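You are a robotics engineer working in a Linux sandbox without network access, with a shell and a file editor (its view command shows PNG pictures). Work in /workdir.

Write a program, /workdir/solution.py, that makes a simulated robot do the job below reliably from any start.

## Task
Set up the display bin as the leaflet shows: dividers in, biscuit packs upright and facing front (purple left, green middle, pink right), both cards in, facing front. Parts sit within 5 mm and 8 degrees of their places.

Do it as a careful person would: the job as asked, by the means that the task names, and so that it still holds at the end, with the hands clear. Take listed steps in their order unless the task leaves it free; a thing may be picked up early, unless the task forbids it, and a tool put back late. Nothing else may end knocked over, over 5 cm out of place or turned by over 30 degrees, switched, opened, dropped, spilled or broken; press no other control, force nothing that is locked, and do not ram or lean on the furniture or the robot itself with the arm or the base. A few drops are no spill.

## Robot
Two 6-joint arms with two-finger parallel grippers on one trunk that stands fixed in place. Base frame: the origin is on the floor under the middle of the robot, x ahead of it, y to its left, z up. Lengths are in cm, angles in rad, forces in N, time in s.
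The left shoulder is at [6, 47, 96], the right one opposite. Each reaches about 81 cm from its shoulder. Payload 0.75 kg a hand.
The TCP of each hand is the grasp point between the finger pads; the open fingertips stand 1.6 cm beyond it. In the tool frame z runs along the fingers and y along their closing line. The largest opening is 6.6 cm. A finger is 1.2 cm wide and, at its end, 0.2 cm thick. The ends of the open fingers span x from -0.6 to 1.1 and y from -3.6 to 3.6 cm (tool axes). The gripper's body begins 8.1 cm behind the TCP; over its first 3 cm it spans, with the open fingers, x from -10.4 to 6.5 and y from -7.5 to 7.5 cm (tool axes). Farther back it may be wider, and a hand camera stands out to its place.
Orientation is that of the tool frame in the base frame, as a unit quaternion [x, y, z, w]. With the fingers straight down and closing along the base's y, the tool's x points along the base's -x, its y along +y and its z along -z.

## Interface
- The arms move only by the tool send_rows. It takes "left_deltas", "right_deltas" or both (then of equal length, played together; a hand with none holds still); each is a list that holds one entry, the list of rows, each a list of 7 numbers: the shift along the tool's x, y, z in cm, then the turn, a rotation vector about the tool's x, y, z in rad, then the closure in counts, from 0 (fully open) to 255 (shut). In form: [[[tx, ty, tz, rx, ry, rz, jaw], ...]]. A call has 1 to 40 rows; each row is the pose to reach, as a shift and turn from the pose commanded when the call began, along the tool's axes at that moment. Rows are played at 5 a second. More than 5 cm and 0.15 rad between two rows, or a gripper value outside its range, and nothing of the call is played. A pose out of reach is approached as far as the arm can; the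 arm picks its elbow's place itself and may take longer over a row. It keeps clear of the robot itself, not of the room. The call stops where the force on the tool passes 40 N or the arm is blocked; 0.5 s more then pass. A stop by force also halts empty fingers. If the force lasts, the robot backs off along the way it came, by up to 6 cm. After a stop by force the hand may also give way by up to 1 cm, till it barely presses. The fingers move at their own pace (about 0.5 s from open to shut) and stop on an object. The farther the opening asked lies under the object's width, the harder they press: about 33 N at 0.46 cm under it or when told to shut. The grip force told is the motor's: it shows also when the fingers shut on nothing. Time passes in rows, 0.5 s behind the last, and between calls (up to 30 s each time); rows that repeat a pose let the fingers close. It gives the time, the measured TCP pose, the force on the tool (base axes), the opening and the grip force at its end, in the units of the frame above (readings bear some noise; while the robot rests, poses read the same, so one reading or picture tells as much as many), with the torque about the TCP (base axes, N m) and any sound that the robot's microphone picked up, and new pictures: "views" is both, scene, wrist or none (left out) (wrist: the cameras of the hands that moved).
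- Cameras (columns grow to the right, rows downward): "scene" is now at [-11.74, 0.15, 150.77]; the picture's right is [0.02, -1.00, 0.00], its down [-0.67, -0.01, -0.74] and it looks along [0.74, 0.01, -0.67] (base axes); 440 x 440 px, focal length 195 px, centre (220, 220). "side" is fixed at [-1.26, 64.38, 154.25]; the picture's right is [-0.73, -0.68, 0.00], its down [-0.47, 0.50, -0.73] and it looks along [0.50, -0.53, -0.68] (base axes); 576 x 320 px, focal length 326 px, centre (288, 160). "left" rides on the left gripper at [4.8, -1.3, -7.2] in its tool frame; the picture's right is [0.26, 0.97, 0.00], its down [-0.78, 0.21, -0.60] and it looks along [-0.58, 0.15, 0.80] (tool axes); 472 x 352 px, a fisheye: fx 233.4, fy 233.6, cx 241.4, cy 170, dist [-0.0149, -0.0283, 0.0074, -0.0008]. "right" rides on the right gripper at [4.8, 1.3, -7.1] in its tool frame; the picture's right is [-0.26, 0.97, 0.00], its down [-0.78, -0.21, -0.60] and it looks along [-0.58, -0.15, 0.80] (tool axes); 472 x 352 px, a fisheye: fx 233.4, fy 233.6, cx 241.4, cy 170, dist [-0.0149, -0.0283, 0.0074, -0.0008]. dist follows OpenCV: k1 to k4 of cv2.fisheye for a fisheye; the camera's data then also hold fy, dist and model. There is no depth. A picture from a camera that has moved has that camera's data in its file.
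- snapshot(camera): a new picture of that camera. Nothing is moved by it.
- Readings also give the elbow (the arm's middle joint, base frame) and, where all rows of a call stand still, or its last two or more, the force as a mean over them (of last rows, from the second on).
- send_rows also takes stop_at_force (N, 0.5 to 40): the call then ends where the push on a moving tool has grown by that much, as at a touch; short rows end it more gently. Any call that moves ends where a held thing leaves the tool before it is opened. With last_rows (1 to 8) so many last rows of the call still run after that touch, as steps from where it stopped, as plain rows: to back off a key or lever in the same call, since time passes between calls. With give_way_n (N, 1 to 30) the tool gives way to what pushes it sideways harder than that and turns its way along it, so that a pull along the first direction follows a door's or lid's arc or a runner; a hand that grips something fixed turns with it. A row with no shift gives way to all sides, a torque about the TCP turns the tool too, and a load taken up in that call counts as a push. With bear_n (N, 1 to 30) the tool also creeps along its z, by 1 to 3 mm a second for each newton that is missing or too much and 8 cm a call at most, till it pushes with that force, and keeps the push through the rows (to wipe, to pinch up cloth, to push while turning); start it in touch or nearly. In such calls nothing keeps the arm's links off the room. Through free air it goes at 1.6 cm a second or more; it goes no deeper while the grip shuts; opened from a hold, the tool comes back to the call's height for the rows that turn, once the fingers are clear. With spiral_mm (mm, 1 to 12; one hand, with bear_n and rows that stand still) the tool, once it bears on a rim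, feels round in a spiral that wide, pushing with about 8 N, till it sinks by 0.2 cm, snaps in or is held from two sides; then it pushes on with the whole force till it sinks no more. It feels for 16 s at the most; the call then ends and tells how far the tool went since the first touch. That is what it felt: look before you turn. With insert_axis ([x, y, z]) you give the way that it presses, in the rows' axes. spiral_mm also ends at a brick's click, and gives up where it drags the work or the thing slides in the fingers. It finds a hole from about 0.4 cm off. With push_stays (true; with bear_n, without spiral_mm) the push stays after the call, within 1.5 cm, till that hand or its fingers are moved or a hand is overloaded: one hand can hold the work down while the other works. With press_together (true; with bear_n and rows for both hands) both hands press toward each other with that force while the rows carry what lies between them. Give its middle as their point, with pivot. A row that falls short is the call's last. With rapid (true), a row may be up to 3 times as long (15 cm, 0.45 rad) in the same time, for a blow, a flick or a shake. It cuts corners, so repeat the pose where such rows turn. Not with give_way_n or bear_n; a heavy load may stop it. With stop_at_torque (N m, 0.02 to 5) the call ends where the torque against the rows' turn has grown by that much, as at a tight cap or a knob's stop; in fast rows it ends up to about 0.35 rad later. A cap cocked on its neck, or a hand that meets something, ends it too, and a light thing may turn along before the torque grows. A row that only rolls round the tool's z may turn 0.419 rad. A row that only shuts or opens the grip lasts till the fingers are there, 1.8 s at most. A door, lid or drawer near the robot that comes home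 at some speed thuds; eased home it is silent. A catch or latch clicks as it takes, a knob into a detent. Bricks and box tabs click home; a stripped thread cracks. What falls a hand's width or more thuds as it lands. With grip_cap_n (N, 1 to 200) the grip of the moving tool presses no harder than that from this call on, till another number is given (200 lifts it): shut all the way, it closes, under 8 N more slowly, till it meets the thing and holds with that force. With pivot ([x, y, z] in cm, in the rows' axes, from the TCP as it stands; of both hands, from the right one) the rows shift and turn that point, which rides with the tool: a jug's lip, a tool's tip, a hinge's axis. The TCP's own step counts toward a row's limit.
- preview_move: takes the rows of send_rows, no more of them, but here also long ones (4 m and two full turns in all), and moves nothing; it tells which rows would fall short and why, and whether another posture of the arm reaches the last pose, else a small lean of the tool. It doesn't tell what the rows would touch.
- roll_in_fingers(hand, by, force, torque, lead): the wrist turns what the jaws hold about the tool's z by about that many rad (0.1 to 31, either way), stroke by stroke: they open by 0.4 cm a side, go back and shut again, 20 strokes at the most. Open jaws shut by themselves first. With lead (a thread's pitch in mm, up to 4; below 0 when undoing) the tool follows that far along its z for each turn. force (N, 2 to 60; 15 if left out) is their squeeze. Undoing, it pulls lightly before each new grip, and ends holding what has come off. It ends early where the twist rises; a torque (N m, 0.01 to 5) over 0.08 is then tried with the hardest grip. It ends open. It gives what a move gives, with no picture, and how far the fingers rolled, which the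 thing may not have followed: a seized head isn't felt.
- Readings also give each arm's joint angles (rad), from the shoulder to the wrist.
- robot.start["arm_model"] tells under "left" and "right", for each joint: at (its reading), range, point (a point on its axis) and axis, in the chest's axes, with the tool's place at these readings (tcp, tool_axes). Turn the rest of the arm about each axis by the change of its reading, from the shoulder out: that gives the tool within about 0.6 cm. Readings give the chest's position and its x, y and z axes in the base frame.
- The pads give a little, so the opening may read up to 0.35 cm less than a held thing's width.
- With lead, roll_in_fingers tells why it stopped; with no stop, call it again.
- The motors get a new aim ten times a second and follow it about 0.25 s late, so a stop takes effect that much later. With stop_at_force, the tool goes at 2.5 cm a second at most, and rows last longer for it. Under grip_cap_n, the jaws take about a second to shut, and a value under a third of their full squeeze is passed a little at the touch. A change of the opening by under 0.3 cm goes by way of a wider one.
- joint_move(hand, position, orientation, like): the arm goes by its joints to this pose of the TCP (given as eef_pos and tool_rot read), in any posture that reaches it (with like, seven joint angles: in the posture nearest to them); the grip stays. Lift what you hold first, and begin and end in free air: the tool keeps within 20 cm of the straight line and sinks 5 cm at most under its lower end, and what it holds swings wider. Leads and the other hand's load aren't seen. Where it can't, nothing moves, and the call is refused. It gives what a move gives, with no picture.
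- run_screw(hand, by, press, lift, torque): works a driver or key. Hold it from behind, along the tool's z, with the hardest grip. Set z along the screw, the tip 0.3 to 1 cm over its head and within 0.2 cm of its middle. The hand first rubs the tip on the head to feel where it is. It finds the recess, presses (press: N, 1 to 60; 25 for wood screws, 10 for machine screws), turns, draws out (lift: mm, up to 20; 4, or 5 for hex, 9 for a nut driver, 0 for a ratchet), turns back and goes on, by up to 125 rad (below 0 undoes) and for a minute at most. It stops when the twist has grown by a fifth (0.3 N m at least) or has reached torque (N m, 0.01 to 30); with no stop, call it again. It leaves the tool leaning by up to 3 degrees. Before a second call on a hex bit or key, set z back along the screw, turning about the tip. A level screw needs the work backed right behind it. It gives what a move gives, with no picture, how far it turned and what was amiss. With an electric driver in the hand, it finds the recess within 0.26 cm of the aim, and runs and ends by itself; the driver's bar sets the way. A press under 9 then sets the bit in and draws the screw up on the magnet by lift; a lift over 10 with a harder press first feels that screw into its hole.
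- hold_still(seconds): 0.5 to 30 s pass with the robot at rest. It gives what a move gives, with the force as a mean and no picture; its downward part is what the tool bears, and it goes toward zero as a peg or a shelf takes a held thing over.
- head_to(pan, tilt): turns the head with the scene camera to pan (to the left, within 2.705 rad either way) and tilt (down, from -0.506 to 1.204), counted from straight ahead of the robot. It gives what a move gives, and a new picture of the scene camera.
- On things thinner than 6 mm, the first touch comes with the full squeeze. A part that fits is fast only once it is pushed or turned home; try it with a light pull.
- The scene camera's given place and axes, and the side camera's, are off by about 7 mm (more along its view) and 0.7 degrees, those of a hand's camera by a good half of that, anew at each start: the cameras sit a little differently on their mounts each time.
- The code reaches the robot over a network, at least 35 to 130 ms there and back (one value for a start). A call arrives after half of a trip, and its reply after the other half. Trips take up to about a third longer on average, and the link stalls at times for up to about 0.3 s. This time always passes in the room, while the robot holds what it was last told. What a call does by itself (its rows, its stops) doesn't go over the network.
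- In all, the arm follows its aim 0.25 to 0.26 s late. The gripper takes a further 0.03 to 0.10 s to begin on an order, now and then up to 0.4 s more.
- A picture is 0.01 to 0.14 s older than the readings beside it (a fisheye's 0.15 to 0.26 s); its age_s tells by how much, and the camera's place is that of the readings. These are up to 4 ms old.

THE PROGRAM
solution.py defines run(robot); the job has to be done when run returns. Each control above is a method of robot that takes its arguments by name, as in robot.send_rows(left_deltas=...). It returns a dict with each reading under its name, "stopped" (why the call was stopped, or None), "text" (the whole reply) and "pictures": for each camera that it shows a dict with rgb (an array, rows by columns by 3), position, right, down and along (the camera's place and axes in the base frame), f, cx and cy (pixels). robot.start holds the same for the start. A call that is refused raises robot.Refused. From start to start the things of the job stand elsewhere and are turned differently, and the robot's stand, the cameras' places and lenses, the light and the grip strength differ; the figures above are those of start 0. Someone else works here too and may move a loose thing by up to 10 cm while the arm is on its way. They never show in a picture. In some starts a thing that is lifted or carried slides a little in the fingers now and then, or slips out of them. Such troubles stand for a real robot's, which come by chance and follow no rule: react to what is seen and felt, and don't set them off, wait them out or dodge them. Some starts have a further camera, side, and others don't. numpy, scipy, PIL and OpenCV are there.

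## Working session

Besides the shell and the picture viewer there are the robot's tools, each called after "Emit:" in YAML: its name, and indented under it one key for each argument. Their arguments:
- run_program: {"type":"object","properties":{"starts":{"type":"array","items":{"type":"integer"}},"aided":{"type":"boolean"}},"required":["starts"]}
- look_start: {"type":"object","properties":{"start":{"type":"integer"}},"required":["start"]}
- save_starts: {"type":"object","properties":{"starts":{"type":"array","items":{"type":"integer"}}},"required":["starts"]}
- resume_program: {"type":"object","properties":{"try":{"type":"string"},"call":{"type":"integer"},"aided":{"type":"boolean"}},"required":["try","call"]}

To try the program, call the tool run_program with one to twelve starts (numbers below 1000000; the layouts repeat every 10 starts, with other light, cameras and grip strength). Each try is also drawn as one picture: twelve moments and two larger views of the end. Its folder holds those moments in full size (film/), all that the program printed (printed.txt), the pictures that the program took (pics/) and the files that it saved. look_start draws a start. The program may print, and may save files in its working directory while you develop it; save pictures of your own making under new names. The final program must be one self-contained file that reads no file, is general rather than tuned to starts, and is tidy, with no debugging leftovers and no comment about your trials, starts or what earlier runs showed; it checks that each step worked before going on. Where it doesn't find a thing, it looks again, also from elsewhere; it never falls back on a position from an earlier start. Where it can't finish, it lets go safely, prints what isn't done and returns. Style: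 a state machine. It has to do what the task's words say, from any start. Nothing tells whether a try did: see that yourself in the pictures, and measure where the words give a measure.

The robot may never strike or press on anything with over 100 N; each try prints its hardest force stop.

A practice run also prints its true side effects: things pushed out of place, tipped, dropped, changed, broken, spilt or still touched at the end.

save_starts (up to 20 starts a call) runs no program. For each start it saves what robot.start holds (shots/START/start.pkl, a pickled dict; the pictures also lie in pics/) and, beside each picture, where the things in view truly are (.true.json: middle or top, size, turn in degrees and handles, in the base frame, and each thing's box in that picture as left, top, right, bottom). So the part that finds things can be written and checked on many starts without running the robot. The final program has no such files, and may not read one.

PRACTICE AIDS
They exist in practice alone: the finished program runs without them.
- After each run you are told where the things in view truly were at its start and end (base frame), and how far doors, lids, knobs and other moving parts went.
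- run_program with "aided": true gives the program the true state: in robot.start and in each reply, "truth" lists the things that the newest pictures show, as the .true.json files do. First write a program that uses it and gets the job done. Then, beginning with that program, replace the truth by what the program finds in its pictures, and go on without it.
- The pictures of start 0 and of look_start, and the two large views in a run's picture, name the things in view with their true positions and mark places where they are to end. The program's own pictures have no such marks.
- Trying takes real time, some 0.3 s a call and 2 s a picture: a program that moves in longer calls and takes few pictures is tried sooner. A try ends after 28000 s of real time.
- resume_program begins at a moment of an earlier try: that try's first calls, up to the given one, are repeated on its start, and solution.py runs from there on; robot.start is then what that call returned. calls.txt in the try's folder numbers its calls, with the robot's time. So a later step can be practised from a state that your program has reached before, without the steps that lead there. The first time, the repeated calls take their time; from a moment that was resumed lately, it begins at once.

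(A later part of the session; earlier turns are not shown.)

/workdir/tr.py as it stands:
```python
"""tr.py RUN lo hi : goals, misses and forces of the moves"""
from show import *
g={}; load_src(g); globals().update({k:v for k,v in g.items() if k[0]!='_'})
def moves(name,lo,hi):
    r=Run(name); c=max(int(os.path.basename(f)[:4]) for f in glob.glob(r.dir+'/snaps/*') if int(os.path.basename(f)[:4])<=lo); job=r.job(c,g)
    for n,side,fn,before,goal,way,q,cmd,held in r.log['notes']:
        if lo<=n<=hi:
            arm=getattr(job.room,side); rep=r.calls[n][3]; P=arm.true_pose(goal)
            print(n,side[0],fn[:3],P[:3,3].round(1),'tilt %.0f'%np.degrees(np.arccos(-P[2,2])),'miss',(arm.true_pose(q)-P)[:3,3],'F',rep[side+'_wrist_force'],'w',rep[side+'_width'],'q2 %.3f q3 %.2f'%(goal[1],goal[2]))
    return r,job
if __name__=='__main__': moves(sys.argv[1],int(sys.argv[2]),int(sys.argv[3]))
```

```bash
cd /workdir; cat src/f_room.py
```

```text
# ---------------------------------------------------------------- the room

TABLE = 74.0
PLATFORM = Solids.box([-60, -80, 0], [17.5, 80, 83.5]) + Solids.box([-30, -12, 0], [-3, 12, 170])
# The middle of the far side of the table, which the hands keep out of until the leaflet has been found.
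BACKDROP = Solids.box([67, -27, 0], [100, 27, 100])
# Joint angles of the left arm; the right arm takes their mirror image.
HOME = (-0.1, -0.25, 2.0, 0.0, 1.25, 0.0)
SURVEY = ((-0.02, 0.45, 1.33, -0.02, 0.66, -2.36), (-0.1, 0.61, 1.02, -0.35, 1.16, -1.65),
          (-0.23, 0.1, 1.94, -0.69, 0.73, -1.63), (-0.67, 0.58, 1.12, -0.54, 1.6, -0.6),
          (-0.36, 0.12, 1.77, -0.02, 1.72, 0.7), (-0.6, 0.33, 1.65, 0.47, 1.6, 1.39),
          (-0.25, 0.68, 0.94, 0.65, 1.33, 2.21), (-0.51, 0.22, 1.73, 0.6, 0.75, 2.25))
# The line of sight, in the tool frame, that runs through the free part of a hand's picture.
SIGHT = unit([-0.25, 0, 1])


def posture(arm, joints):
    return np.multiply(joints, [arm.sign, 1, 1, arm.sign, 1, arm.sign])


def effort(q, start):
    return float(np.linalg.norm((q - start) * [2, 2, 1.5, 0.7, 0.7, 0.5]))


def solids_of(things, without=()):
    return sum((thing.solids for thing in things if thing and thing not in without), Solids())


class Room:
    """Where everything is, and how the arms get about and look at it."""

    def __init__(self, robot):
        self.robot = robot
        self.arms = self.left, self.right = [Arm(robot, side) for side in ("left", "right")]
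        self.calibration = Calibration(self.arms, TABLE)
        self.bin = self.rack = self.leaflet = self.brink = self.lead = None
        self.packs, self.stock, self.strays, self.placed = [], {}, [], {}
        self.bin_in_doubt = False

    @property
    def table(self):
        return self.calibration.table

    @property
    def top(self):
        """The table as a solid."""
        if self.brink is None:
            return Solids.box([0, -150, 0], [200, 150, self.table])
        return Solids.box([-150, 0, -self.table], [150, 200, 0]).at(self.brink)

    @property
    def holder(self):
        return next((arm for arm in self.arms if arm.held), None)

    @property
    def parts(self):
        """All parts that no hand holds."""
        return [*self.packs, *self.stock.values(), *self.strays, *self.placed.values()]

    @property
    def missing(self):
        """The kinds of the parts that are not accounted for."""
        known = Counter(thing.kind for thing in [*self.parts, self.left.held, self.right.held] if thing)
        return list((Counter(place.kind for place in PLACES) - known).elements())

    def other(self, arm):
        return self.right if arm is self.left else self.left

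    def level(self, pose):
        return flat(*pose[:2, 3], self.table, heading(pose))

    def nearer(self, pose):
        return self.left if pose[1, 3] > 0 else self.right

    def clutter(self, without=()):
        """The robot's platform and everything that stands on the table."""
        backdrop = self.leaflet.solids if self.leaflet else BACKDROP
        return PLATFORM + backdrop + solids_of([self.bin, self.rack, *self.parts], without)

    def obstacles(self, arm):
        other = self.other(arm)
        return self.clutter() + self.top + other.body() + solids_of([other.held])

    def screens(self, arm, without=()):
        """What may stand between the arm's camera and what it looks at."""
        things = [self.rack, *self.stock.values(), *self.strays, *self.placed.values(), self.left.held, self.right.held]
        return self.other(arm).body() + solids_of(things, without)

    # ------------------------------------------------------------ getting about

    def route(self, arm, q):
        """A list of joint angles that leads to q well clear of everything, or None."""
        obstacles, home = self.obstacles(arm), posture(arm, HOME)
        ends = [(arm.skin(end), obstacles.clearance(arm.skin(end))) for end in (arm.goal, q)]

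        def clear(point, margin):
            points = arm.skin(point)
            near = min(room + 0.15 * max(0, np.linalg.norm(points - end, axis=1).max() - 5) for end, room in ends)
            return obstacles.clearance(points) > min(near - 0.3, margin)

        def lifted(end, by):
            return [end - [0, by, 0, 0, 0, 0]] if by else []

        ways = sorted(itertools.product((0, 1), (0, 0.15, 0.4), (0, 0.15, 0.4)), key=sum)
        for margin, (by_home, first, last) in itertools.product((2.2, 0.8), ways):
            stops = [arm.goal, *lifted(arm.goal, first), *[home] * by_home, *lifted(q, last), q]
            path = [point for a, b in zip(stops, stops[1:]) for point in arm.joint_path(b, a)]
            if all(clear(point, margin) for point in path):
                return path
        return None

    def travel(self, arm, q):
        if q is None:
            raise Trouble(f"the {arm.side} hand cannot reach its goal")
        if arm.lost:
            arm.sync()
        other = self.other(arm)
        path = self.route(arm, q) if other.body().clearance(arm.skin(q)) > 1.0 else None
        if path is None and not other.held:
            self.park(other)
            path = self.route(arm, q)
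        if path is None:
            raise Trouble(f"the {arm.side} hand has no free way")
        if not arm.follow(path):
            raise Trouble(f"the {arm.side} hand was stopped on its way")

    def go(self, arm, pose):
        self.travel(arm, arm.joints_for(pose, 0.04))

    def park(self, arm):
        home = posture(arm, HOME)
        if arm.lost:
            arm.sync()
        if effort(arm.goal, home) > 0.01:
            arm.follow(self.route(arm, home) or arm.joint_path(home))

    def viewpoints(self, arm, target, toward, distance, subjects):
        """Joint angles from which the camera looks at a target from about the given side, best first.

        Where subjects are given, as (thing, sigma), the viewpoints are ranked by how well they measure them.
        """
        eye, found = arm.mount[:3, 3], []
        sight = unit(SIGHT - [0, eye[1] / distance, 0])
        base = np.stack([unit(np.cross([0, 1, 0], sight)), unit(np.cross(sight, np.cross([0, 1, 0], sight))), sight])
        toward = unit(toward)
        across = unit(np.cross([0.01, 0, 1], toward))
        free = cv2.erode(arm.lens.free(arm.mount, WIDEST), np.ones((15, 15)))
        screens = [self.screens(arm, [thing]) for thing, _ in subjects]
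        for a, b in grid(*[np.arange(-3, 4) * 0.22] * 2):
            back = unit(toward + a * across + b * np.cross(toward, across))
            down, spot, open_edges = unit(back * back[2] - [0.01, 0, 1]), target + distance * back, []
            for (thing, sigma), solids in zip(subjects, screens):
                edges = thing.shape(carry(inv(thing.pose), spot))
                open_edges.append((thing.pose, sigma, edges[~solids.hide(carry(thing.pose, edges.points), spot)]))
            for roll in np.radians(np.arange(-180, 180, 20)):
                R = rot(back * roll) @ np.stack([down, np.cross(-back, down), -back], 1) @ base
                tool = frame(R, spot - R @ eye)
                if arm.reserve(tool) > 1.0:
                    cost = (1 if subjects else 4) * np.hypot(a, b) + 0.15 * effort(arm.solve(tool), arm.goal)
                    for pose, sigma, edges in open_edges:
                        uv = arm.lens.project(carry(inv(tool @ arm.mount) @ pose, edges.points))
                        cost -= sharpness(edges[sample(free, uv) > 0.99], carry(inv(pose), spot), sigma)
                    found.append((cost, tool))
        obstacles, hand = self.obstacles(arm), self.other(arm).body()
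        for _, tool in sorted(found, key=lambda pair: pair[0]):
            q = arm.joints_for(tool)
            if (q is not None and obstacles.clearance(arm.skin(q)) > 2.0
                    and (subjects or not hand.hide(target[None], carry(tool, eye))[0])):
                yield q

    def look(self, arm):
        reply = self.robot.hold_still(seconds=0.5)
        for each in self.arms:
            each.note(reply)
        return View(arm, self.robot.snapshot(camera=arm.side)["pictures"][arm.side])

    def aim_at(self, arm, target, toward, distance, subjects=()):
        """Moves the camera to see a target from about the given side."""
        arm.opening = WIDEST
        for scale in (1, 1.2, 0.8, 1.45):
            for q in itertools.islice(self.viewpoints(arm, np.asarray(target), toward, scale * distance, subjects), 8):
                if self.route(arm, q):
                    return self.travel(arm, q)
        raise Trouble(f"the {arm.side} camera finds no place to look from")

    def look_at(self, arm, target, toward, distance, subjects=()):
        self.aim_at(arm, target, toward, distance, subjects)
        return self.look(arm)

    def views_of(self, arm, target, sides, distance):
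        """Pictures of a target, one after the other, from those of the given sides that the arm can get to."""
        for x, y, z in sides:
            try:
                yield self.look_at(arm, target, (x, y * arm.sign, z), distance)
            except Trouble as trouble:
                print(trouble)

    def tour(self, arm):
        """Pictures that together cover the arm's half of the table."""
        arm.opening = WIDEST
        for joints in SURVEY:
            if self.route(arm, posture(arm, joints)):
                self.travel(arm, posture(arm, joints))
                yield self.look(arm)

    # ------------------------------------------------------------ reading pictures

    def observe(self, view):
        """Updates what lies on the table, and the calibration, from one picture. Returns what was seen."""
        view.refresh()
        sightings = self.sight_packs(view)
        seen = self.calibration.fuse(view, sightings) if sightings else []
        for pack, fit in sightings:
            if pack not in seen and np.linalg.norm(view.eye - fit.pose[:3, 3]) < 36:
                pack.pose = Fit(pack.shape, [view], fit.pose, ASKEW, (4, 3, 2.5)).pose
                seen.append(pack)
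        for pack in list(self.packs):
            if pack in seen:
                pack.credit = min(pack.credit + 1, 2)
            elif self.should_show(view, pack) or pack.credit == 0:
                pack.credit -= 1
                if pack.credit <= 0:
                    self.forget(pack)
        fit = self.sight_bin(view)
        if fit:
            self.bin = self.bin or Thing("bin", fit.pose)
            seen += self.calibration.fuse(view, [(self.bin, fit)])
        self.follow_bin()
        return seen

    def forget(self, pack):
        self.calibration.release(pack)
        if pack in self.packs:
            self.packs.remove(pack)
            self.lead = pack.pose if pack.credit >= 0 else self.lead

    def should_show(self, view, pack):
        corners = carry(pack.lying, grid([-4.5, 0, 4.5], [-3.5, 0, 3.5], [0.5]))
        line = view.eye - pack.pose[:3, 3]
        screens = self.screens(view.arm) + solids_of([self.bin, self.cover(pack)])
        return (np.linalg.norm(line) < 36 and unit(line)[2] > 0.6 and sample(view.free, view.pixels(corners)).min() > 0.99
                and not screens.hide(corners, view.eye).any())

    def cover(self, pack):
        """Another pack that lies on this one, or None."""
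        return next((other for other in self.packs
                     if other.pose[2, 3] > pack.pose[2, 3] + 0.3 and apart(other.pose, pack.pose)[0] < 6.5), None)

    def fit_pack(self, view, guess):
        """The flavour and the fit of the pack that lies about where it is guessed, level or askew."""
        distance, (cm, degrees) = np.linalg.norm(view.eye - guess[:3, 3]), self.calibration.doubt(view)
        off = cm + distance * np.radians(degrees) * 0.7
        for sigma in [spread([1 + off, 1 + off, off], [degrees + 1, degrees + 1, 8])] + [ASKEW] * (int(distance) < 36):
            fit = Fit(print_shape, [view], guess, sigma, (np.clip(150 / distance, 4, 9), 4, 3))
            alike = likeness(view, "pink", fit.pose)
            if alike < 0.2:
                break
            flavour = fit.score > 0.6 and fit.count > 15 and alike > 0.4 and flavour_at(view, fit.pose)
            if flavour:
                fit = Fit(SHAPES[flavour], [view], fit.pose, sigma, (3, 2.5))
                if fit.score > 0.72 and fit.count >= 35:
                    return flavour, fit
        return None, None

    def sight_packs(self, view):
        taken, held = solids_of([self.bin, self.rack]), solids_of([self.left.held, self.right.held])
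        sightings = []
        for guess in [pack.pose for pack in self.packs] + spot_packs(view, self.table + 1.03):
            if (unit(view.eye - guess[:3, 3])[2] < 0.45 or taken.clearance(guess[None, :3, 3]) < 0
                    or (taken + held).hide(guess[None, :3, 3], view.eye)[0]
                    or any(apart(guess, fit.pose)[0] < 3 for _, fit in sightings)):
                continue
            flavour, fit = self.fit_pack(view, guess)
            if flavour and all(apart(fit.pose, other.pose)[0] > 2 for _, other in sightings):
                near = [pack for pack in self.packs if pack.kind == flavour and apart(pack.pose, fit.pose)[0] < 5
                        and all(pack is not thing for thing, _ in sightings)]
                if not near:
                    near = [Thing(flavour, fit.pose)]
                    self.packs += near
                sightings.append((min(near, key=lambda pack: apart(pack.pose, fit.pose)[0]), fit))
        return sightings

    def sight_bin(self, view):
        """Fits the bin's own edges. An empty bin that has been moved is sought; others have to be where they are thought."""
        known = self.placed or self.bin in self.calibration.marks
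        guesses = [self.bin.pose] if known or (self.bin and not self.bin_in_doubt) else spot_bin(view, self.table)[:1]
        if not guesses or np.linalg.norm(guesses[0][:3, 3] - view.eye) > 40:
            return None
        cm, degrees = self.calibration.doubt(view)
        sigma = spread([1.0, 1.0, cm + 0.2], [degrees + 0.2, degrees + 0.2, 4])
        starts = [(0, 0, 0)] if known else grid([-3.2, -1.6, 0, 1.6, 3.2], [-1.2, 0, 1.2], [-3, 3])
        screens, reaches = [self.screens(view.arm)], (6, 4, 3, 2.5) if self.placed else (10, 7, 5, 3, 2.5)
        fit = max((Fit(bin_shape, [view], guesses[0] @ flat(x, y, 0, angle), sigma, reaches, screens)
                   for x, y, angle in starts), key=lambda fit: fit.hits)
        least = 40 if self.placed else 60 if known else 110
        return fit if fit.score > 0.6 and fit.hits > least else None

    def sight_display(self, view, cm):
        """Fits the bin together with the plates in it, up to so many cm from where it is thought. Returns its pose or None."""
        plates = {place: thing for place, thing in self.placed.items() if place.kind in PLATES}
        members, screens = [(place.kind, place.seat) for place in plates], self.screens(view.arm, plates.values())
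        starts = [self.bin.pose]
        if cm and members:
            starts += list(seek(group_shape(members), [view], self.bin.pose, slides(cm, 0.8, min(3 * cm, 20)), 0.4, screens))
        shape, sigma = group_shape([("bin", np.eye(4)), *members]), spread([1.5, 1.5, 0.15], [0.4, 0.4, 6])
        fit = max((Fit(shape, [view], start, sigma, (9, 6, 5, 5), [screens]) for start in starts), key=lambda fit: fit.hits)
        print("  display %.2f/%d" % (fit.score, fit.count), (to_six(inv(self.bin.pose) @ fit.pose) * [10, 10, 10, 57, 57, 57]).round(1))
        return self.level(fit.pose) if fit.score > 0.45 and fit.hits > 40 else None

    def move_bin(self, pose):
        self.calibration.release(self.bin)
        self.bin.pose = self.level(pose)
        self.follow_bin()

    def move_rack(self, pose):
        self.rack.pose = self.level(pose)
        for index, plate in self.stock.items():
            plate.pose = self.rack.pose @ groove(index)

    def follow_bin(self):
        for place, thing in self.placed.items():
            thing.pose = self.bin.pose @ place.seat

    def sight_rack(self, views, cm):
        """Fits the rack, and then each plate that is still in it, to pictures. Returns whether it showed."""
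        left = list(self.stock if self.rack else range(len(STOCK)))
        shape = group_shape([("rack", np.eye(4))] + [(STOCK[index], groove(index)) for index in left])
        guesses = [self.rack.pose] if self.rack else [guess for view in views for guess in spot_rack(view, self.table)]
        sigma = spread([2, 2, 0.2], [0.7, 0.7, 10])
        fits = [Fit(shape, views, start, sigma, (10, 7, 5, 4, 4))
                for guess in guesses[:2] for start in seek(shape, views, guess, slides(cm, 1.0, 24), 0.8)]
        fit = max(fits, key=lambda fit: fit.hits, default=None)
        if fit is None or fit.score < 0.37 or fit.hits < 30:
            return False
        self.rack = self.rack or Thing("rack", fit.pose)
        self.stock = {index: Thing(STOCK[index], fit.pose) for index in left}
        self.move_rack(fit.pose)
        fit = self.refit(self.rack, views, spread([0.5, 0.5, 0.1], [0.3, 0.3, 3]), (7, 5, 3))
        print("  rack %.2f/%d" % (fit.score, fit.count), (to_six(inv(self.rack.pose) @ fit.pose) * [10, 10, 10, 57, 57, 57]).round(1))
        if fit.score > 0.6 and fit.hits > 30:
            self.move_rack(fit.pose)
        for index in self.stock:
            self.sight_plate(index, views)
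        return True

    def sight_plate(self, index, views):
        """Finds how a plate leans in its groove. Returns whether it showed."""
        plate, sigma = self.stock[index], spread([0.7, 0.07, 0.12], [2, 1, 0.7])
        fit = self.refit(plate, views, sigma, (8, 5, 4, 3), [self.rack.pose @ groove(index, *place) for place in grid([-0.6, 0.6], [-6, 0, 6])])
        print("  plate", index, "%.2f/%d" % (fit.score, fit.count), (to_six(inv(self.rack.pose @ groove(index)) @ fit.pose) * [10, 10, 10, 57, 57, 57]).round(1))
        if fit.score > 0.45:
            plate.pose = fit.pose
        return fit.score > 0.45

    def fit_stray(self, kind, views, guess):
        """The best fit of a plate that lies, leans or stands about where it is guessed."""
        shape, eye = plate_shape(kind), views[0].eye
        spot = next((spot for spot in spot_plate(views[0], kind, self.table) if apart(spot, guess)[0] < 10), guess)
        line, starts = spot[:3, 3] - eye, []
        for yaw, (pitch, roll) in itertools.product((0, 45, 90, 135), ((0, 0), (0, 45), (0, -45), (0, 90), (28, 0), (-28, 0))):
            slant = turn("z", heading(spot) + yaw) @ turn("y", pitch) @ turn("x", roll)
            height = self.table + np.abs(slant[2, :3]) @ PLATES[kind][0] + 0.7
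            starts.append(shift(*eye + line * (height - eye[2]) / line[2]) @ slant)
        for moves, width in ((scatter(2.2, [18, 10, 16]), 1.4), (scatter(0.9, [9, 4, 6]), 0.7)):
            starts = [seek(shape, views, start, moves, width)[0] for start in starts]
        return max((Fit(shape, views, start, ASKEW, (10, 7, 5, 3, 2.5)) for start in [guess, *starts]), key=lambda fit: fit.hits)

    def blank_lookalikes(self, view, kind):
        alike = [thing for thing in self.parts if thing.kind == kind]
        for thing in alike + [self.bin] * (kind == "ticket"):
            view.blank(carry(thing.pose, thing.skin))

    def spot_strays(self, view, kind):
        """Rough poses of what looks like a fallen plate."""
        self.blank_lookalikes(view, kind)
        behind = solids_of([self.leaflet])
        return [spot for spot in spot_plate(view, kind, self.table) if not behind.hide(spot[None, :3, 3], view.eye)[0]]

    def find_stray(self, kind, guess):
        """Looks closely for a fallen plate, and adds it to what is known. Returns whether it showed."""
        arm, views = self.nearer(guess), []
        for view in self.views_of(arm, guess[:3, 3], ((-0.6, 0.55, 1), (-0.3, -0.6, 1), (-1, 0, 0.8)), 27):
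            self.observe(view)
            self.blank_lookalikes(view, kind)
            views.append(view)
            fit = self.fit_stray(kind, views, guess) if len(views) > 1 else None
            if fit: print("  stray %.2f/%d" % (fit.score, fit.count), fit.pose[:3, 3], "%.0f" % heading(fit.pose), fit.pose[2, :3], fit.sigma.round(2))
            if fit and fit.score > 0.62 and fit.hits > 50:
                break
        else:
            return False
        plate = Thing(kind, fit.pose)
        if carry(plate.pose, plate.skin)[:, 2].max() < self.table + 1.3:
            start = raised(self.level(fit.pose), plate.rest)
            plate.pose = Fit(plate_shape(kind), views, start, spread([1, 1, 0.01], [0.05, 0.05, 5]), (6, 4, 3)).pose
        plate.way_round_known = kind not in CARDS
        for view in views:
            self.read_card(plate, view)
        self.strays.append(plate)
        return True

    def read_card(self, card, view):
        """Finds from its print which way round a card is, if that is not known; its back is plain."""
        if card.way_round_known:
            return
        ways = [card.pose @ way for way in WAYS_ROUND]
        alike = [likeness(view, card.kind, way, self.screens(view.arm, [card])) for way in ways]
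        print("  alike", np.round(alike, 2))
        if max(alike) > 0.4:
            card.pose, card.way_round_known = ways[np.argmax(alike)], True
        elif carry(inv(card.pose), view.eye)[2] > 0:
            card.pose = ways[-1]

    def find_brink(self, arm):
        """Looks for the table's edge on an arm's side."""
        guess = flat(45, 60 * arm.sign, self.table, 90 + 90 * arm.sign)
        views = list(self.views_of(arm, guess[:3, 3], ((-0.5, -0.5, 1), (-0.2, -0.2, 1)), 30))
        start = seek(SHAPES["brink"], views, guess, slides(14, 1.0, 6), 0.8)[0]
        fit = Fit(SHAPES["brink"], views, start, spread([0.1, 2, 0.01], [0.05, 0.05, 4]), (10, 7, 5, 3))
        print("  brink %.2f/%d" % (fit.score, fit.count), fit.pose[:3, 3], heading(fit.pose))
        if fit.score < 0.5:
            raise Trouble("the table's edge does not show")
        self.brink = self.level(fit.pose)

    def sight_leaflet(self, views):
        """Seeks the leaflet behind the bin."""
        start = seek(SHAPES["leaflet"], views, flat(self.bin.pose[0, 3] + 20, self.bin.pose[1, 3], self.table, 0), slides(7, 1.0, 0), 0.8)
        fit = Fit(SHAPES["leaflet"], views, start[0], spread([2, 2, 0.2], [0.3, 0.3, 4]), (10, 7, 5, 4))
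        print("  leaflet %.2f/%d" % (fit.score, fit.count), fit.pose[:3, 3], heading(fit.pose))
        if fit.score > 0.4:
            self.leaflet = Thing("leaflet", self.level(fit.pose))

    def refit(self, thing, views, sigma, reaches, starts=()):
        """The best fit of a thing, from where it is thought to be or from the given poses."""
        ribs = RIBS.at(self.bin.pose) if self.bin else Solids()
        screens = [self.screens(view.arm, [thing]) + ribs for view in views]
        fits = [Fit(thing.shape, views, start, sigma, reaches, screens) for start in list(starts) or [thing.pose]]
        return max(fits, key=lambda fit: fit.hits)
```

```bash
cd /workdir; cat src/e_world.py | sed -n 1,75p; grep -n "^def \|^class " src/d_shapes.py; sed -n '/^def spot_patches/,$p' src/d_shapes.py
```

```text
# ---------------------------------------------------------------- what is known


class Thing:
    """Something of the job. While a hand holds it, grasp is its pose in the tool frame."""

    def __init__(self, kind, pose):
        self.kind, self.pose, self.grasp = kind, pose, None
        self.rest = 1.03 if kind in FLAVOURS else 0.15 if kind in PLATES else 0.0
        self.credit = self.setbacks = 0
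        self.way_round_known = True

    @property
    def shape(self):
        return SHAPES[self.kind] if self.way_round_known else plate_shape(self.kind)

    @property
    def skin(self):
        return skin(*BOXES[self.kind], 2.0)

    @property
    def half(self):
        return np.asarray(BOXES[self.kind][1])

    @property
    def flip(self):
        """The turn that brings a lying thing's z up."""
        return turn("x", 0 if self.pose[2, 2] > 0 else 180)

    @property
    def lying(self):
        return self.pose @ self.flip

    @property
    def by_edges(self):
        """Whether it is held by two edges and not by its faces."""
        return abs(self.grasp[1, 2]) < 0.7

    @property
    def width(self):
        """The thing's size along the closing line of the hand that holds it."""
        return 2 * self.half[1 if self.by_edges else 2]

    @property
    def solids(self):
        return SOLIDS[self.kind].at(self.pose)


class Calibration:
    """A Kalman filter over both arms' errors, the table's height and the things that lie still on it."""

    def __init__(self, arms, table):
        self.arms, self.marks = arms, []
        self.fixed = len(arms) * len(ERROR_SIZES) + 1
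        self.mean = np.r_[np.zeros(self.fixed - 1), table]
        self.cov = np.eye(self.fixed)

    @property
    def table(self):
        return self.mean[self.fixed - 1]

    def terms(self, arm):
        first = self.arms.index(arm) * len(ERROR_SIZES)
        return slice(first, first + len(ERROR_SIZES))

    def place(self, thing):
        first = self.fixed + 3 * self.marks.index(thing)
        return slice(first, first + 3)

    def grow(self, mean, sigma):
        self.mean = np.r_[self.mean, mean]
        self.cov = np.pad(self.cov, (0, len(mean))) + np.diag(np.r_[np.zeros(len(self.cov)), sigma] ** 2)

    def shrink(self, part):
        self.mean = np.delete(self.mean, part)
30:def finger_edges(width):
40:def pillow(x, y):
46:def pack_print(side):
69:def print_shape(eye, view=None):
74:def pack_shape(flavour):
87:def outline(low, high, eye, kind, spacing=0.8):
103:def plate_shape(kind):
108:def ticket_shape(eye, view=None):
115:def rack_shape(eye, view=None):
119:def groove(index, along=0.0, lean=0.0):
124:def group_shape(members):
135:def bin_model():
169:def bin_shape(eye, view=None):
203:class Place:
237:def paper(kind, side, x, y):
247:def likeness(view, kind, pose, screens=Solids()):
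262:def peaks(score, radius, least):
272:def flavour_at(view, pose):
286:def spot_packs(view, height):
312:def spot_rectangles(marks, points, half, border, angles, least):
323:def tint(kind, rgb):
328:def spot_bin(view, table):
335:def spot_patches(view, edge, height):
350:def spot_rack(view, table):
354:def spot_plate(view, kind, table):
def spot_patches(view, edge, height):
    """Rough poses of the patches of a colour that are large enough for a plate, largest first."""
    rgb, known, points = plan_view(view, height, TABLE_LOW, TABLE_HIGH, 2)
    colour = tint(edge, rgb)
    marked = known & (colour > np.median(np.r_[0, colour[known]]).clip(0) + 0.35)
    _, labels, stats, _ = cv2.connectedComponentsWithStats(cv2.morphologyEx(marked.astype(np.uint8), cv2.MORPH_OPEN, np.ones((3, 3))))
    spots = []
    for label in np.argsort(-stats[1:, cv2.CC_STAT_AREA])[:2] + 1:
        patch = points[labels == label]
        if len(patch) > 120:
            x, y = np.linalg.eigh(np.cov(patch[:, :2].T))[1][:, 0]
            spots.append(flat(*patch.mean(0), np.degrees(np.arctan(y / x)) + 90))
    return spots


def spot_rack(view, table):
    return [raised(spot, -5.5) @ turn("z", -90) for spot in spot_patches(view, "yellow", table + 5.5)]


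def spot_plate(view, kind, table):
    """Rough poses of what looks like a fallen plate. Glare is white too, so the ticket has to show its edges."""
    half, edge = PLATES[kind]
    if edge != "white":
        return spot_patches(view, edge, table + 1)
    rgb, known, points = plan_view(view, table + 1, TABLE_LOW, TABLE_HIGH, 1)
    white = (np.abs(tint("grey", rgb)) < 0.3) & (rgb.min(2) > 0.6 * np.percentile(rgb.max(2) * known, 90))
    spots = spot_rectangles(known * np.where(white, 1, -0.7), points, half, 1.5, np.arange(0, 180, 12), 0.35)
    return [spot for spot in spots if Fit(plate_shape(kind), [view], spot, ASKEW, (12, 8, 5, 3)).score > 0.7][:3]
```

```bash
cd /workdir; cat plan.py; cat t37.py; cat build.py
```

```text
"""planning-level dry run: ideal vision and physics. plan.py layout[:seed] ..."""
from devtools import *
from fake import Fake
import time, collections
g={}; load_src(g); globals().update({k:v for k,v in g.items() if k[0]!='_'})
L=pickle.load(open('/workdir/layouts.pkl','rb'))
LEAF={0:(70.6,1),2:(71.8,2),5:(72.5,-1),9:(73.1,-5.3)}
def ideal():
    Arm.command=lambda s,q,w:s.read_pose(q)
    Room.look=lambda s,a:None
    Room.observe=lambda s,v:[s.bin,*s.packs]
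    Room.sight_rack=lambda s,v,cm:True
    Room.sight_display=lambda s,v,cm:s.bin.pose
    class F: score=1;count=50;hits=50
    def refit(s,t,*a,**k): f=F(); f.pose=t.pose; return f
    Room.refit=refit
    def fit(shape,views,guess,*a,**k): f=F(); f.pose=guess; return f
    g['Fit']=fit
    Room.sight_plate=lambda s,i,v:True
    Work.fits=lambda s,a,w:True
    g['print']=lambda *a:None if str(a[0]).startswith(('  ','placed','push from')) else print('   ',*a)
def setup(n,seed=None):
    l=L[n]; job=Job(Fake(n)); room=job.room; job.calibrated=True; rng=np.random.default_rng(seed)
    for a in room.arms: a.error=np.zeros_like(a.error); a.error[3:6]=rng.uniform(-1.2,1.2,3)*(seed is not None)
    room.bin=Thing('bin',flat(*l['bin'][:2,3],74,heading(l['bin']))); room.rack=Thing('rack',flat(*l['rack'][0][:2],74,l['rack'][1]))
    room.stock={i:Thing(k,room.rack.pose@groove(i)) for i,k in enumerate(STOCK)}
    room.leaflet=Thing('leaflet',flat(*LEAF.get(n,(71.5,l['bin'][1,3]+2)),74,0))
    room.packs=[Thing(k,flat(*p[:2,3],75.03,heading(p))) for k,p in l['packs']]
    if len(room.packs)<15: room.packs.append(Thing('pink',flat(50,-21,75.03,-85)))
    if seed is not None:
        for p in rng.choice(room.packs,3,False):
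            for _ in range(100):
                a=rng.uniform(0,6.28); d=rng.uniform(4,10); P=shift(d*np.cos(a),d*np.sin(a))@p.pose@turn('z',rng.uniform(-180,180))
                if room.clutter([p]).clearance(carry(P,p.skin))>.3 and abs(P[1,3]-l['bin'][1,3])<53 and np.hypot(P[0,3]-6,abs(P[1,3])-47)<73 and P[0,3]>25: p.pose=P; break
    for a in room.arms: room.park(a)
    return job
if __name__=='__main__':
    ideal()
    for arg in sys.argv[1:]:
        n,*seed=map(int,arg.split(':')); job=setup(n,*seed); t=time.time(); C=collections.Counter(); T=collections.Counter()
        while job.state:
            s=job.state; t1=time.time(); job.step(); C[s]+=1; T[s]=max(T[s],time.time()-t1)
            if s=='put_down' and job.picker and job.pack.pose[1,3]*job.picker.sign<0: print('    across',job.pack.pose[:2,3],heading(job.pack.pose))
        print(arg,'undone',job.undone,{k:C[k] for k in('shift_pack','push_pack','pull_rack','return_rack','recover')},'%.0fs'%(time.time()-t),'slowest',[(k,round(v,1)) for k,v in T.most_common(2)])
from tr import *
for name in sys.argv[1:]:
    r=Run(name); print(name)
    for n in list(r.views)[8:34]:
        v=r.view(n,g); v.pose=r.views[n]['pose']; S=spot_rack(v,74.)
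        if S: print('  ',n,v.arm.side[0],[(*P[:2,3].round(0).astype(int).tolist(),round(heading(P))) for P in S],end='')
    print()
"""build.py [final] [resume=RUN:CALL] [exp=FILE] [stop=EXPR] [quiet]"""
import sys, glob
from devtools import source
opt=dict((a.split('=',1)+[1])[:2] for a in sys.argv[1:]); s=source()
if 'final' not in opt:
    res=None
    if 'resume' in opt:
        r,c=opt['resume'].split(':'); res=sorted(glob.glob(f'/workdir/runs/{r}*/snaps/{int(c):04d}_*.pkl'))[-1]; print(res)
    s+=f'\nRESUME={res!r}\nSTOP={opt.get("stop")!r}\nVERBOSE={"quiet" not in opt}\nLIMIT={opt.get("limit",400)}\n'+open('/workdir/devtail.py').read()
    if 'exp' in opt: s+='\n'+open(opt['exp']).read()
compile(s,'solution.py','exec'); open('/workdir/solution.py','w').write(s); print(len(s.split('\n')),'lines')
```

```bash
cd /workdir; grep -n "TABLE_LOW" src/*.py | head -3; python t37.py 026_start1 026_start67 027_start21 2>&1 | cut -c1-900; ls runs | tail -40 | tr '\n' ' '
```

```text
src/d_shapes.py:232:TABLE_LOW, TABLE_HIGH = np.array([14.0, -66.0]), np.array([92.0, 66.0])
src/d_shapes.py:288:    rgb, known, points = plan_view(view, height + 0.6, TABLE_LOW, TABLE_HIGH, 3)
src/d_shapes.py:330:    rgb, known, points = plan_view(view, table + 2, TABLE_LOW, TABLE_HIGH, 1)
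026_start1
   70 r [(67, -21, 83), (48, -51, 90)]   73 r [(68, -45, -59), (39, -28, -49)]   76 r [(32, -4, -32), (40, -45, 68)]   79 r [(29, 8, -3), (58, -19, 78)]   82 r [(42, -12, 15), (40, -51, -17)]   85 r [(43, -49, -88), (32, -19, -25)]   88 r [(40, -37, -62), (78, -45, -18)]   91 r [(66, -28, -6), (33, -28, -5)]   94 r [(41, -17, 71), (38, 4, -29)]   98 r [(37, 0, -44), (66, 2, -7)]   101 r [(32, 11, 6), (59, 19, -60)]
026_start67
   73 r [(75, -33, -33)]   76 r [(77, -29, -30)]   91 r [(74, -32, -23)]
027_start21
   73 r [(70, -34, -34)]   76 r [(71, -29, -73)]   85 r [(64, -37, -15)]   91 r [(69, -33, -33)]
018_start0 018_start2 019_start2 020_start2 021_start2 021_start3 021_start5 022_start2 023_start2 024_start2 025_start2 025_start3 025_start5 025_start7 026_start1 026_start10 026_start11 026_start12 026_start13 026_start14 026_start15 026_start16 026_start17 026_start18 026_start19 026_start67 027_start20 027_start21 027_start22 027_start23 027_start24 027_start25 027_start26 027_start27 027_start28 027_start29 027_start30 027_start31 028_start21 029_start21 
```

```bash
cd /workdir; cat src/b_arm.py
```

```text
# ---------------------------------------------------------------- arms

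UPPER_ARM, FOREARM, HAND, CRANK = 30.594, 30.0, 19.97, np.arctan(0.2)
LOWEST = np.array([-2.9, -1.2, 0.45, -2.7, 0.3, -2.95])
HIGHEST = np.array([2.9, 1.168, 2.7, 2.7, 2.1, 2.95])
WIDEST = 6.6
# How far the true arm may differ from its readings: joint zeros, joint sag, foot, hand, hand's tilt.
ERROR_SIZES = np.r_[np.radians([1.2, 0.5, 0.5, 3.0, 3.0, 3.0]), np.radians([0.3, 0.2, 0.15, 0.15]),
                    spread(0.4, 0.25), spread(0.1, 0.15), np.radians([0.3, 0.3, 0.3])]


def finger_hulls(width):
    """Corner points of the convex pieces of both fingers, in the tool frame."""
    tip = [(-0.15, 0, 1.65), (0.8, 0, 1.65), (0.8, 0.27, 1.65), (-0.15, 0.27, 1.65), (1.65, 1.95, -2.5),
           (1.65, 0.4, -2.5), (-3.0, 0.72, -6.1), (-3.0, 2.6, -6.1), (1.0, 0.72, -6.1), (1.0, 2.6, -6.1)]
    root = [(1.6, 0.4, -2.4), (1.6, 2.0, -2.4), (2.3, 0.45, -3.7), (2.3, 2.2, -3.7), (2.45, 0.5, -4.7),
            (2.45, 2.4, -4.7), (1.5, 0.5, -7.0), (1.5, 3.0, -7.0), (-2.9, 0.7, -7.0), (-2.9, 3.0, -7.0)]
    return [(np.array(piece) + [0, width / 2, 0]) * [1, side, 1] for side in (1, -1) for piece in (tip, root)]


def finger_skin(spacing):
    """Points along the edges of a shut finger on the +y side."""
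    corners = [[(-0.15, 0, 1.65), (-3.0, 0.72, -6.1)], [(-0.15, 0.27, 1.65), (-3.0, 2.6, -6.1)],
               [(0.8, 0, 1.65), (1.65, 0.4, -2.5), (2.45, 0.5, -4.7)],
               [(0.8, 0.27, 1.65), (1.65, 1.95, -2.5), (2.45, 2.4, -4.7)]]
    return np.concatenate([np.linspace(a, b, int(abs(a[2] - b[2]) / spacing) + 1)
                           for line in corners for a, b in zip(line, line[1:])])


def fingers(opening, finger=finger_skin(0.5)):
    return np.r_[finger + [0, opening / 2, 0], (finger + [0, opening / 2, 0]) * [1, -1, 1]]


FINGER_BODY = Solids.box([-3.0, 0, -7.0], [2.45, 3.0, 1.65],
                         [([-7.75, 0, 2.85], [-0.15, 0, 1.65]), ([0, 4.15, 1.68], [0, 0.27, 1.65])])
# The rail, the bracket, the motor and the camera of a hand, and the forearm.
HAND_BOXES = (([-3.4, -7.5, -11.5], [3.2, 7.5, -6.8]), ([-10.6, -2.8, -15], [0, 2.8, -8]),
              ([-4, -4.5, -22], [4.5, 4.5, -8]), ([3, -3, -10], [6.5, 3, -6.2]))
FOREARM_BOX = ([-5, -6, -3], [5, 6, 33])
HAND_SKIN = np.concatenate([skin(*box, 3.5) for box in HAND_BOXES])
HAND_BODY = sum((Solids.box(*box) for box in HAND_BOXES), Solids())
FOREARM_SKIN, FOREARM_BODY = skin(*FOREARM_BOX, 5.1), Solids.box(*FOREARM_BOX)


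def finger_bodies(opening):
    finger = FINGER_BODY.at(shift(y=opening / 2))
    return finger + finger.at(np.diag([1.0, -1, 1, 1]))


class Arm:
    """One arm: its kinematics, what is known of its errors, and its moves."""

    def __init__(self, robot, side):
        self.robot, self.side = robot, side
        self.sign = 1.0 if side == "left" else -1.0
        start = robot.start
        self.shoulder = np.add(start["arm_model"][side]["point"][1], np.round(start["chest position"], 1))
        self.error = np.zeros(len(ERROR_SIZES))
        self.aim, self.lost, self.held = None, True, None
        self.way = np.zeros(6)
        self.opening = WIDEST
        self.note(start)
        self.goal = self.q
        picture = start["pictures"][side]
        axes = Rotation.from_matrix(np.stack([picture[key] for key in ("right", "down", "along")], 1))
        self.lens = Lens(picture)
        self.mount = inv(self.read_pose(self.q)) @ frame(axes.as_matrix(), picture["position"])

    def note(self, reply):
        R = Rotation.from_quat(reply[self.side + "_tool_rot"]).as_matrix()
        self.q = self.solve(frame(R, reply[self.side + "_eef_pos"]))
        self.width = reply[self.side + "_width"]
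        if self.held:
            self.held.pose = self.pose @ self.held.grasp

    def links(self, q):
        """The frames of the turned shoulder, the forearm at the elbow, the wrist and the tool."""
        swung = frame(rot([0, 0, q[0]]), self.shoulder)
        elbow = swung @ frame(rot([0, q[1], 0])) @ frame(rot([0, q[2], 0]), [6.0, 0, 30.0])
        wrist = elbow @ frame(rot([0, 0, q[3]]), [0, 0, FOREARM]) @ frame(rot([0, q[4], 0]))
        return swung, elbow, wrist, wrist @ frame(rot([0, 0, q[5]]), [0, 0, HAND])

    def read_pose(self, q):
        return self.links(q)[3]

    def solve(self, pose):
        """The joint angles at which the motors read this pose."""
        x, y, z = pose[:3, 3] - HAND * pose[:3, 2] - self.shoulder
        bend = np.arccos(np.clip((x * x + y * y + z * z - UPPER_ARM ** 2 - FOREARM ** 2)
                                 / (2 * UPPER_ARM * FOREARM), -1, 1))
        swing = np.arctan2(y, x)
        lean = np.arctan2(np.hypot(x, y), z) - np.arctan2(FOREARM * np.sin(bend), UPPER_ARM + FOREARM * np.cos(bend))
        M = (rot([0, 0, swing]) @ rot([0, lean + bend, 0])).T @ pose[:3, :3]
        return np.array([swing, lean - CRANK, bend + CRANK, np.arctan2(M[1, 2], M[0, 2]),
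                         np.arccos(np.clip(M[2, 2], -1, 1)), np.arctan2(M[2, 1], -M[2, 0])])

    def loads(self, q):
        """Gravity's share on the shoulder, the elbow and the two first wrist joints."""
        swung, elbow, wrist, _ = self.links(q)
        hand = np.cross(wrist[:3, 2], [0, 0, -1.0])
        out = swung[:3, 0]
        shoulder = 0.02 * (elbow[:3, 3] - self.shoulder) @ out + 0.42 * elbow[:3, 2] @ out + 0.09 * hand @ swung[:3, 1]
        return np.array([shoulder, hand @ swung[:3, 1], hand @ elbow[:3, 2], hand @ wrist[:3, 1]])

    def true_pose(self, q, error=None):
        e = (self.error if error is None else error) * ERROR_SIZES
        sag = np.r_[0, e[6:10] * (self.loads(q) - [0.8, 0.4, 0, 0.4]), 0]
        swung, _, _, tool = self.links(q + e[:6] + sag)
        foot = frame(p=self.shoulder)
        pose = foot @ from_six(e[10:16]) @ inv(foot) @ tool @ from_six(e[16:22])
        return frame(rot(swung[:3, :3] @ e[22:25]) @ pose[:3, :3], pose[:3, 3])

    @property
    def pose(self):
        return self.true_pose(self.q)

    def skin(self, q):
        """Points on the forearm, the hand and what it holds."""
        parts = [HAND_SKIN, fingers(self.width)]
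        if self.held:
            parts.append(carry(self.held.grasp, self.held.skin))
        return np.r_[carry(self.true_pose(q), np.concatenate(parts)), carry(self.links(q)[1], FOREARM_SKIN)]

    def body(self, q=None):
        """The solids of the forearm and the hand, as they stand or at the given joint angles."""
        q = self.q if q is None else q
        return (HAND_BODY + finger_bodies(self.width)).at(self.true_pose(q)) + FOREARM_BODY.at(self.links(q)[1])

    def joints_for(self, pose, slack=0.0):
        """Joint angles that truly bring the tool to the pose, or None where it is out of reach."""
        zeros = self.error[:6] * ERROR_SIZES[:6]
        aim = pose
        for _ in range(3):
            q = self.solve(aim) - zeros
            if (q < LOWEST - slack - 0.15).any() or (q > HIGHEST + slack + 0.15).any():
                return None
            miss = pose @ inv(self.true_pose(q))
            aim = miss @ aim
        q = self.solve(aim) - zeros
        inside = (q > LOWEST - slack).all() and (q < HIGHEST + slack).all()
        return q if inside else None

    def reserve(self, pose):
        """About how many cm the pose lies inside the arm's reach; below zero outside it."""
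        q = self.solve(pose) - self.error[:6] * ERROR_SIZES[:6]
        wrist = np.linalg.norm(pose[:3, 3] - HAND * pose[:3, 2] - self.shoulder)
        return min(59.8 - wrist, 30 * (HIGHEST - q).min(), 30 * np.delete(q - LOWEST, 2).min())

    def over(self, pose, cm):
        """The pose raised, and drawn toward the shoulder as far as the arm's reach asks for."""
        pose = raised(pose, cm)
        return shift(*unit((self.shoulder - pose[:3, 3]) * [1, 1, 0]) * np.clip(-self.reserve(pose), 0, 2.5)) @ pose

    def command(self, q, way):
        """The pose to ask for so that the joints, moving the given ways, come to rest at q."""
        load = self.loads(q)
        sag = np.array([0, 1 + 25 * load[0], 5.4 + 3.6 * load[1], 9.5 * load[2], 1 + 4.6 * load[3], 0])
        friction = np.array([1.7, 2.8 + 13.7 * load[0], 7.2 + 2.1 * load[1], 2.3, 3.0, 3.3])
        asked = q + (way * friction - sag) / 1000
        asked[1] = min(asked[1], HIGHEST[1] + 0.02)
        asked[2] = max(asked[2], 0.3)
        return self.read_pose(asked)

    def sync(self):
        """Makes the commanded pose known again; the hand has to be in free air."""
        aim = self.command(self.q, np.zeros(6))
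        quaternion = Rotation.from_matrix(aim[:3, :3]).as_quat()
        try:
            self.note(self.robot.joint_move(hand=self.side, position=aim[:3, 3].tolist(), orientation=quaternion.tolist()))
        except self.robot.Refused:
            aim = self.read_pose(self.q)
        self.aim, self.goal, self.way, self.lost = aim, self.q, np.zeros(6), False

    def send(self, aims, **options):
        """Plays commanded poses as rows. Returns whether all were played."""
        poses = []
        for aim in aims:
            last = poses[-1] if poses else self.aim
            cm, degrees = apart(last, aim)
            count = int(max(cm / 4.6, degrees / 8.0)) + 1
            poses += [blend(last, aim, (i + 1) / count) for i in range(count)]
        jaw = 255 * (1 - self.opening / WIDEST)
        while poses:
            rows = [to_six(inv(self.aim) @ pose) for pose in poses[:40]]
            count = next((i for i, row in enumerate(rows) if np.linalg.norm(row[3:]) > 2.0), len(rows))
            rows = [[*map(float, row), float(jaw)] for row in rows[:count]]
            reply = self.robot.send_rows(**{self.side + "_deltas": [rows]}, **options)
            self.note(reply)
            self.aim, poses = poses[count - 1], poses[count:]
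            if reply["stopped"] or "out of reach" in reply["text"]:
                self.aim, self.goal, self.way = self.command(self.q, np.zeros(6)), self.q, np.zeros(6)
                self.lost = True
                return False
        return True

    def follow(self, path, **options):
        """Moves through a list of joint angles, making up for the joints' sag and friction."""
        aims = []
        for q in path:
            self.way = np.clip(self.way + (q - self.goal) / 0.002, -1, 1)
            self.goal = q
            aims.append(self.command(q, self.way))
        return self.send(aims, **options)

    def joint_path(self, q, start=None):
        start = self.goal if start is None else start
        count = int(np.max(np.abs(q - start) * [16, 16, 12, 9, 9, 8])) + 2
        parts = np.arange(1, count + 1) / count
        return [start + (q - start) * part for part in 0.5 * parts + 0.25 * (1 - np.cos(np.pi * parts))]

    def lines(self, poses, step):
        """Moves along straight lines through the poses, by so many cm a row."""
        path = []
        for start, end in zip([self.true_pose(self.goal), *poses], poses):
            cm, degrees = apart(start, end)
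            count = int(max(cm / step, degrees / (5 * step))) + 1
            path += [self.joints_for(blend(start, end, (i + 1) / count), 0.05) for i in range(count)]
        if any(q is None for q in path):
            raise Trouble(f"the {self.side} hand cannot reach along its way")
        if not self.follow(path):
            raise Trouble(f"the {self.side} hand was stopped")

    def line(self, pose, step=1.5):
        self.lines([pose], step)

    def haul(self, pose):
        """Goes to the pose against a steady drag, asking for as much more as the hand has lagged."""
        start = self.pose
        for part in [*np.linspace(0, 1, int(apart(start, pose)[0] / 1.5) + 2)[1:], 1]:
            lag = np.clip((self.true_pose(self.goal) - self.pose)[:3, 3], -1.5, 1.5)
            self.line(shift(*lag) @ blend(start, pose, part), 0.5)

    def miss(self, pose, points):
        """How far points that ride with the tool are from where they would be with the tool at the pose."""
        return np.linalg.norm(carry(self.pose, points) - carry(pose, points), axis=1).max()

    def settle(self, pose, tolerance, points=((0, 0, 1.0),), tries=5):
        """Corrects the hand's place by its readings."""
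        q, extra = self.joints_for(pose, 0.04), np.zeros(6)
        for _ in range(tries):
            if q is None or self.miss(pose, points) < tolerance:
                break
            left = q - self.q
            extra = np.where(extra * left > 0, extra, 0) + 0.35 * left
            self.goal, self.way = q, np.clip(left / 0.002, -1, 1)
            self.send([self.command(q + extra, self.way)])
        return self.miss(pose, points)

    def grip(self, opening, force=None):
        self.opening = opening
        self.send([self.aim], **({} if force is None else {"grip_cap_n": force}))
        return self.width
```

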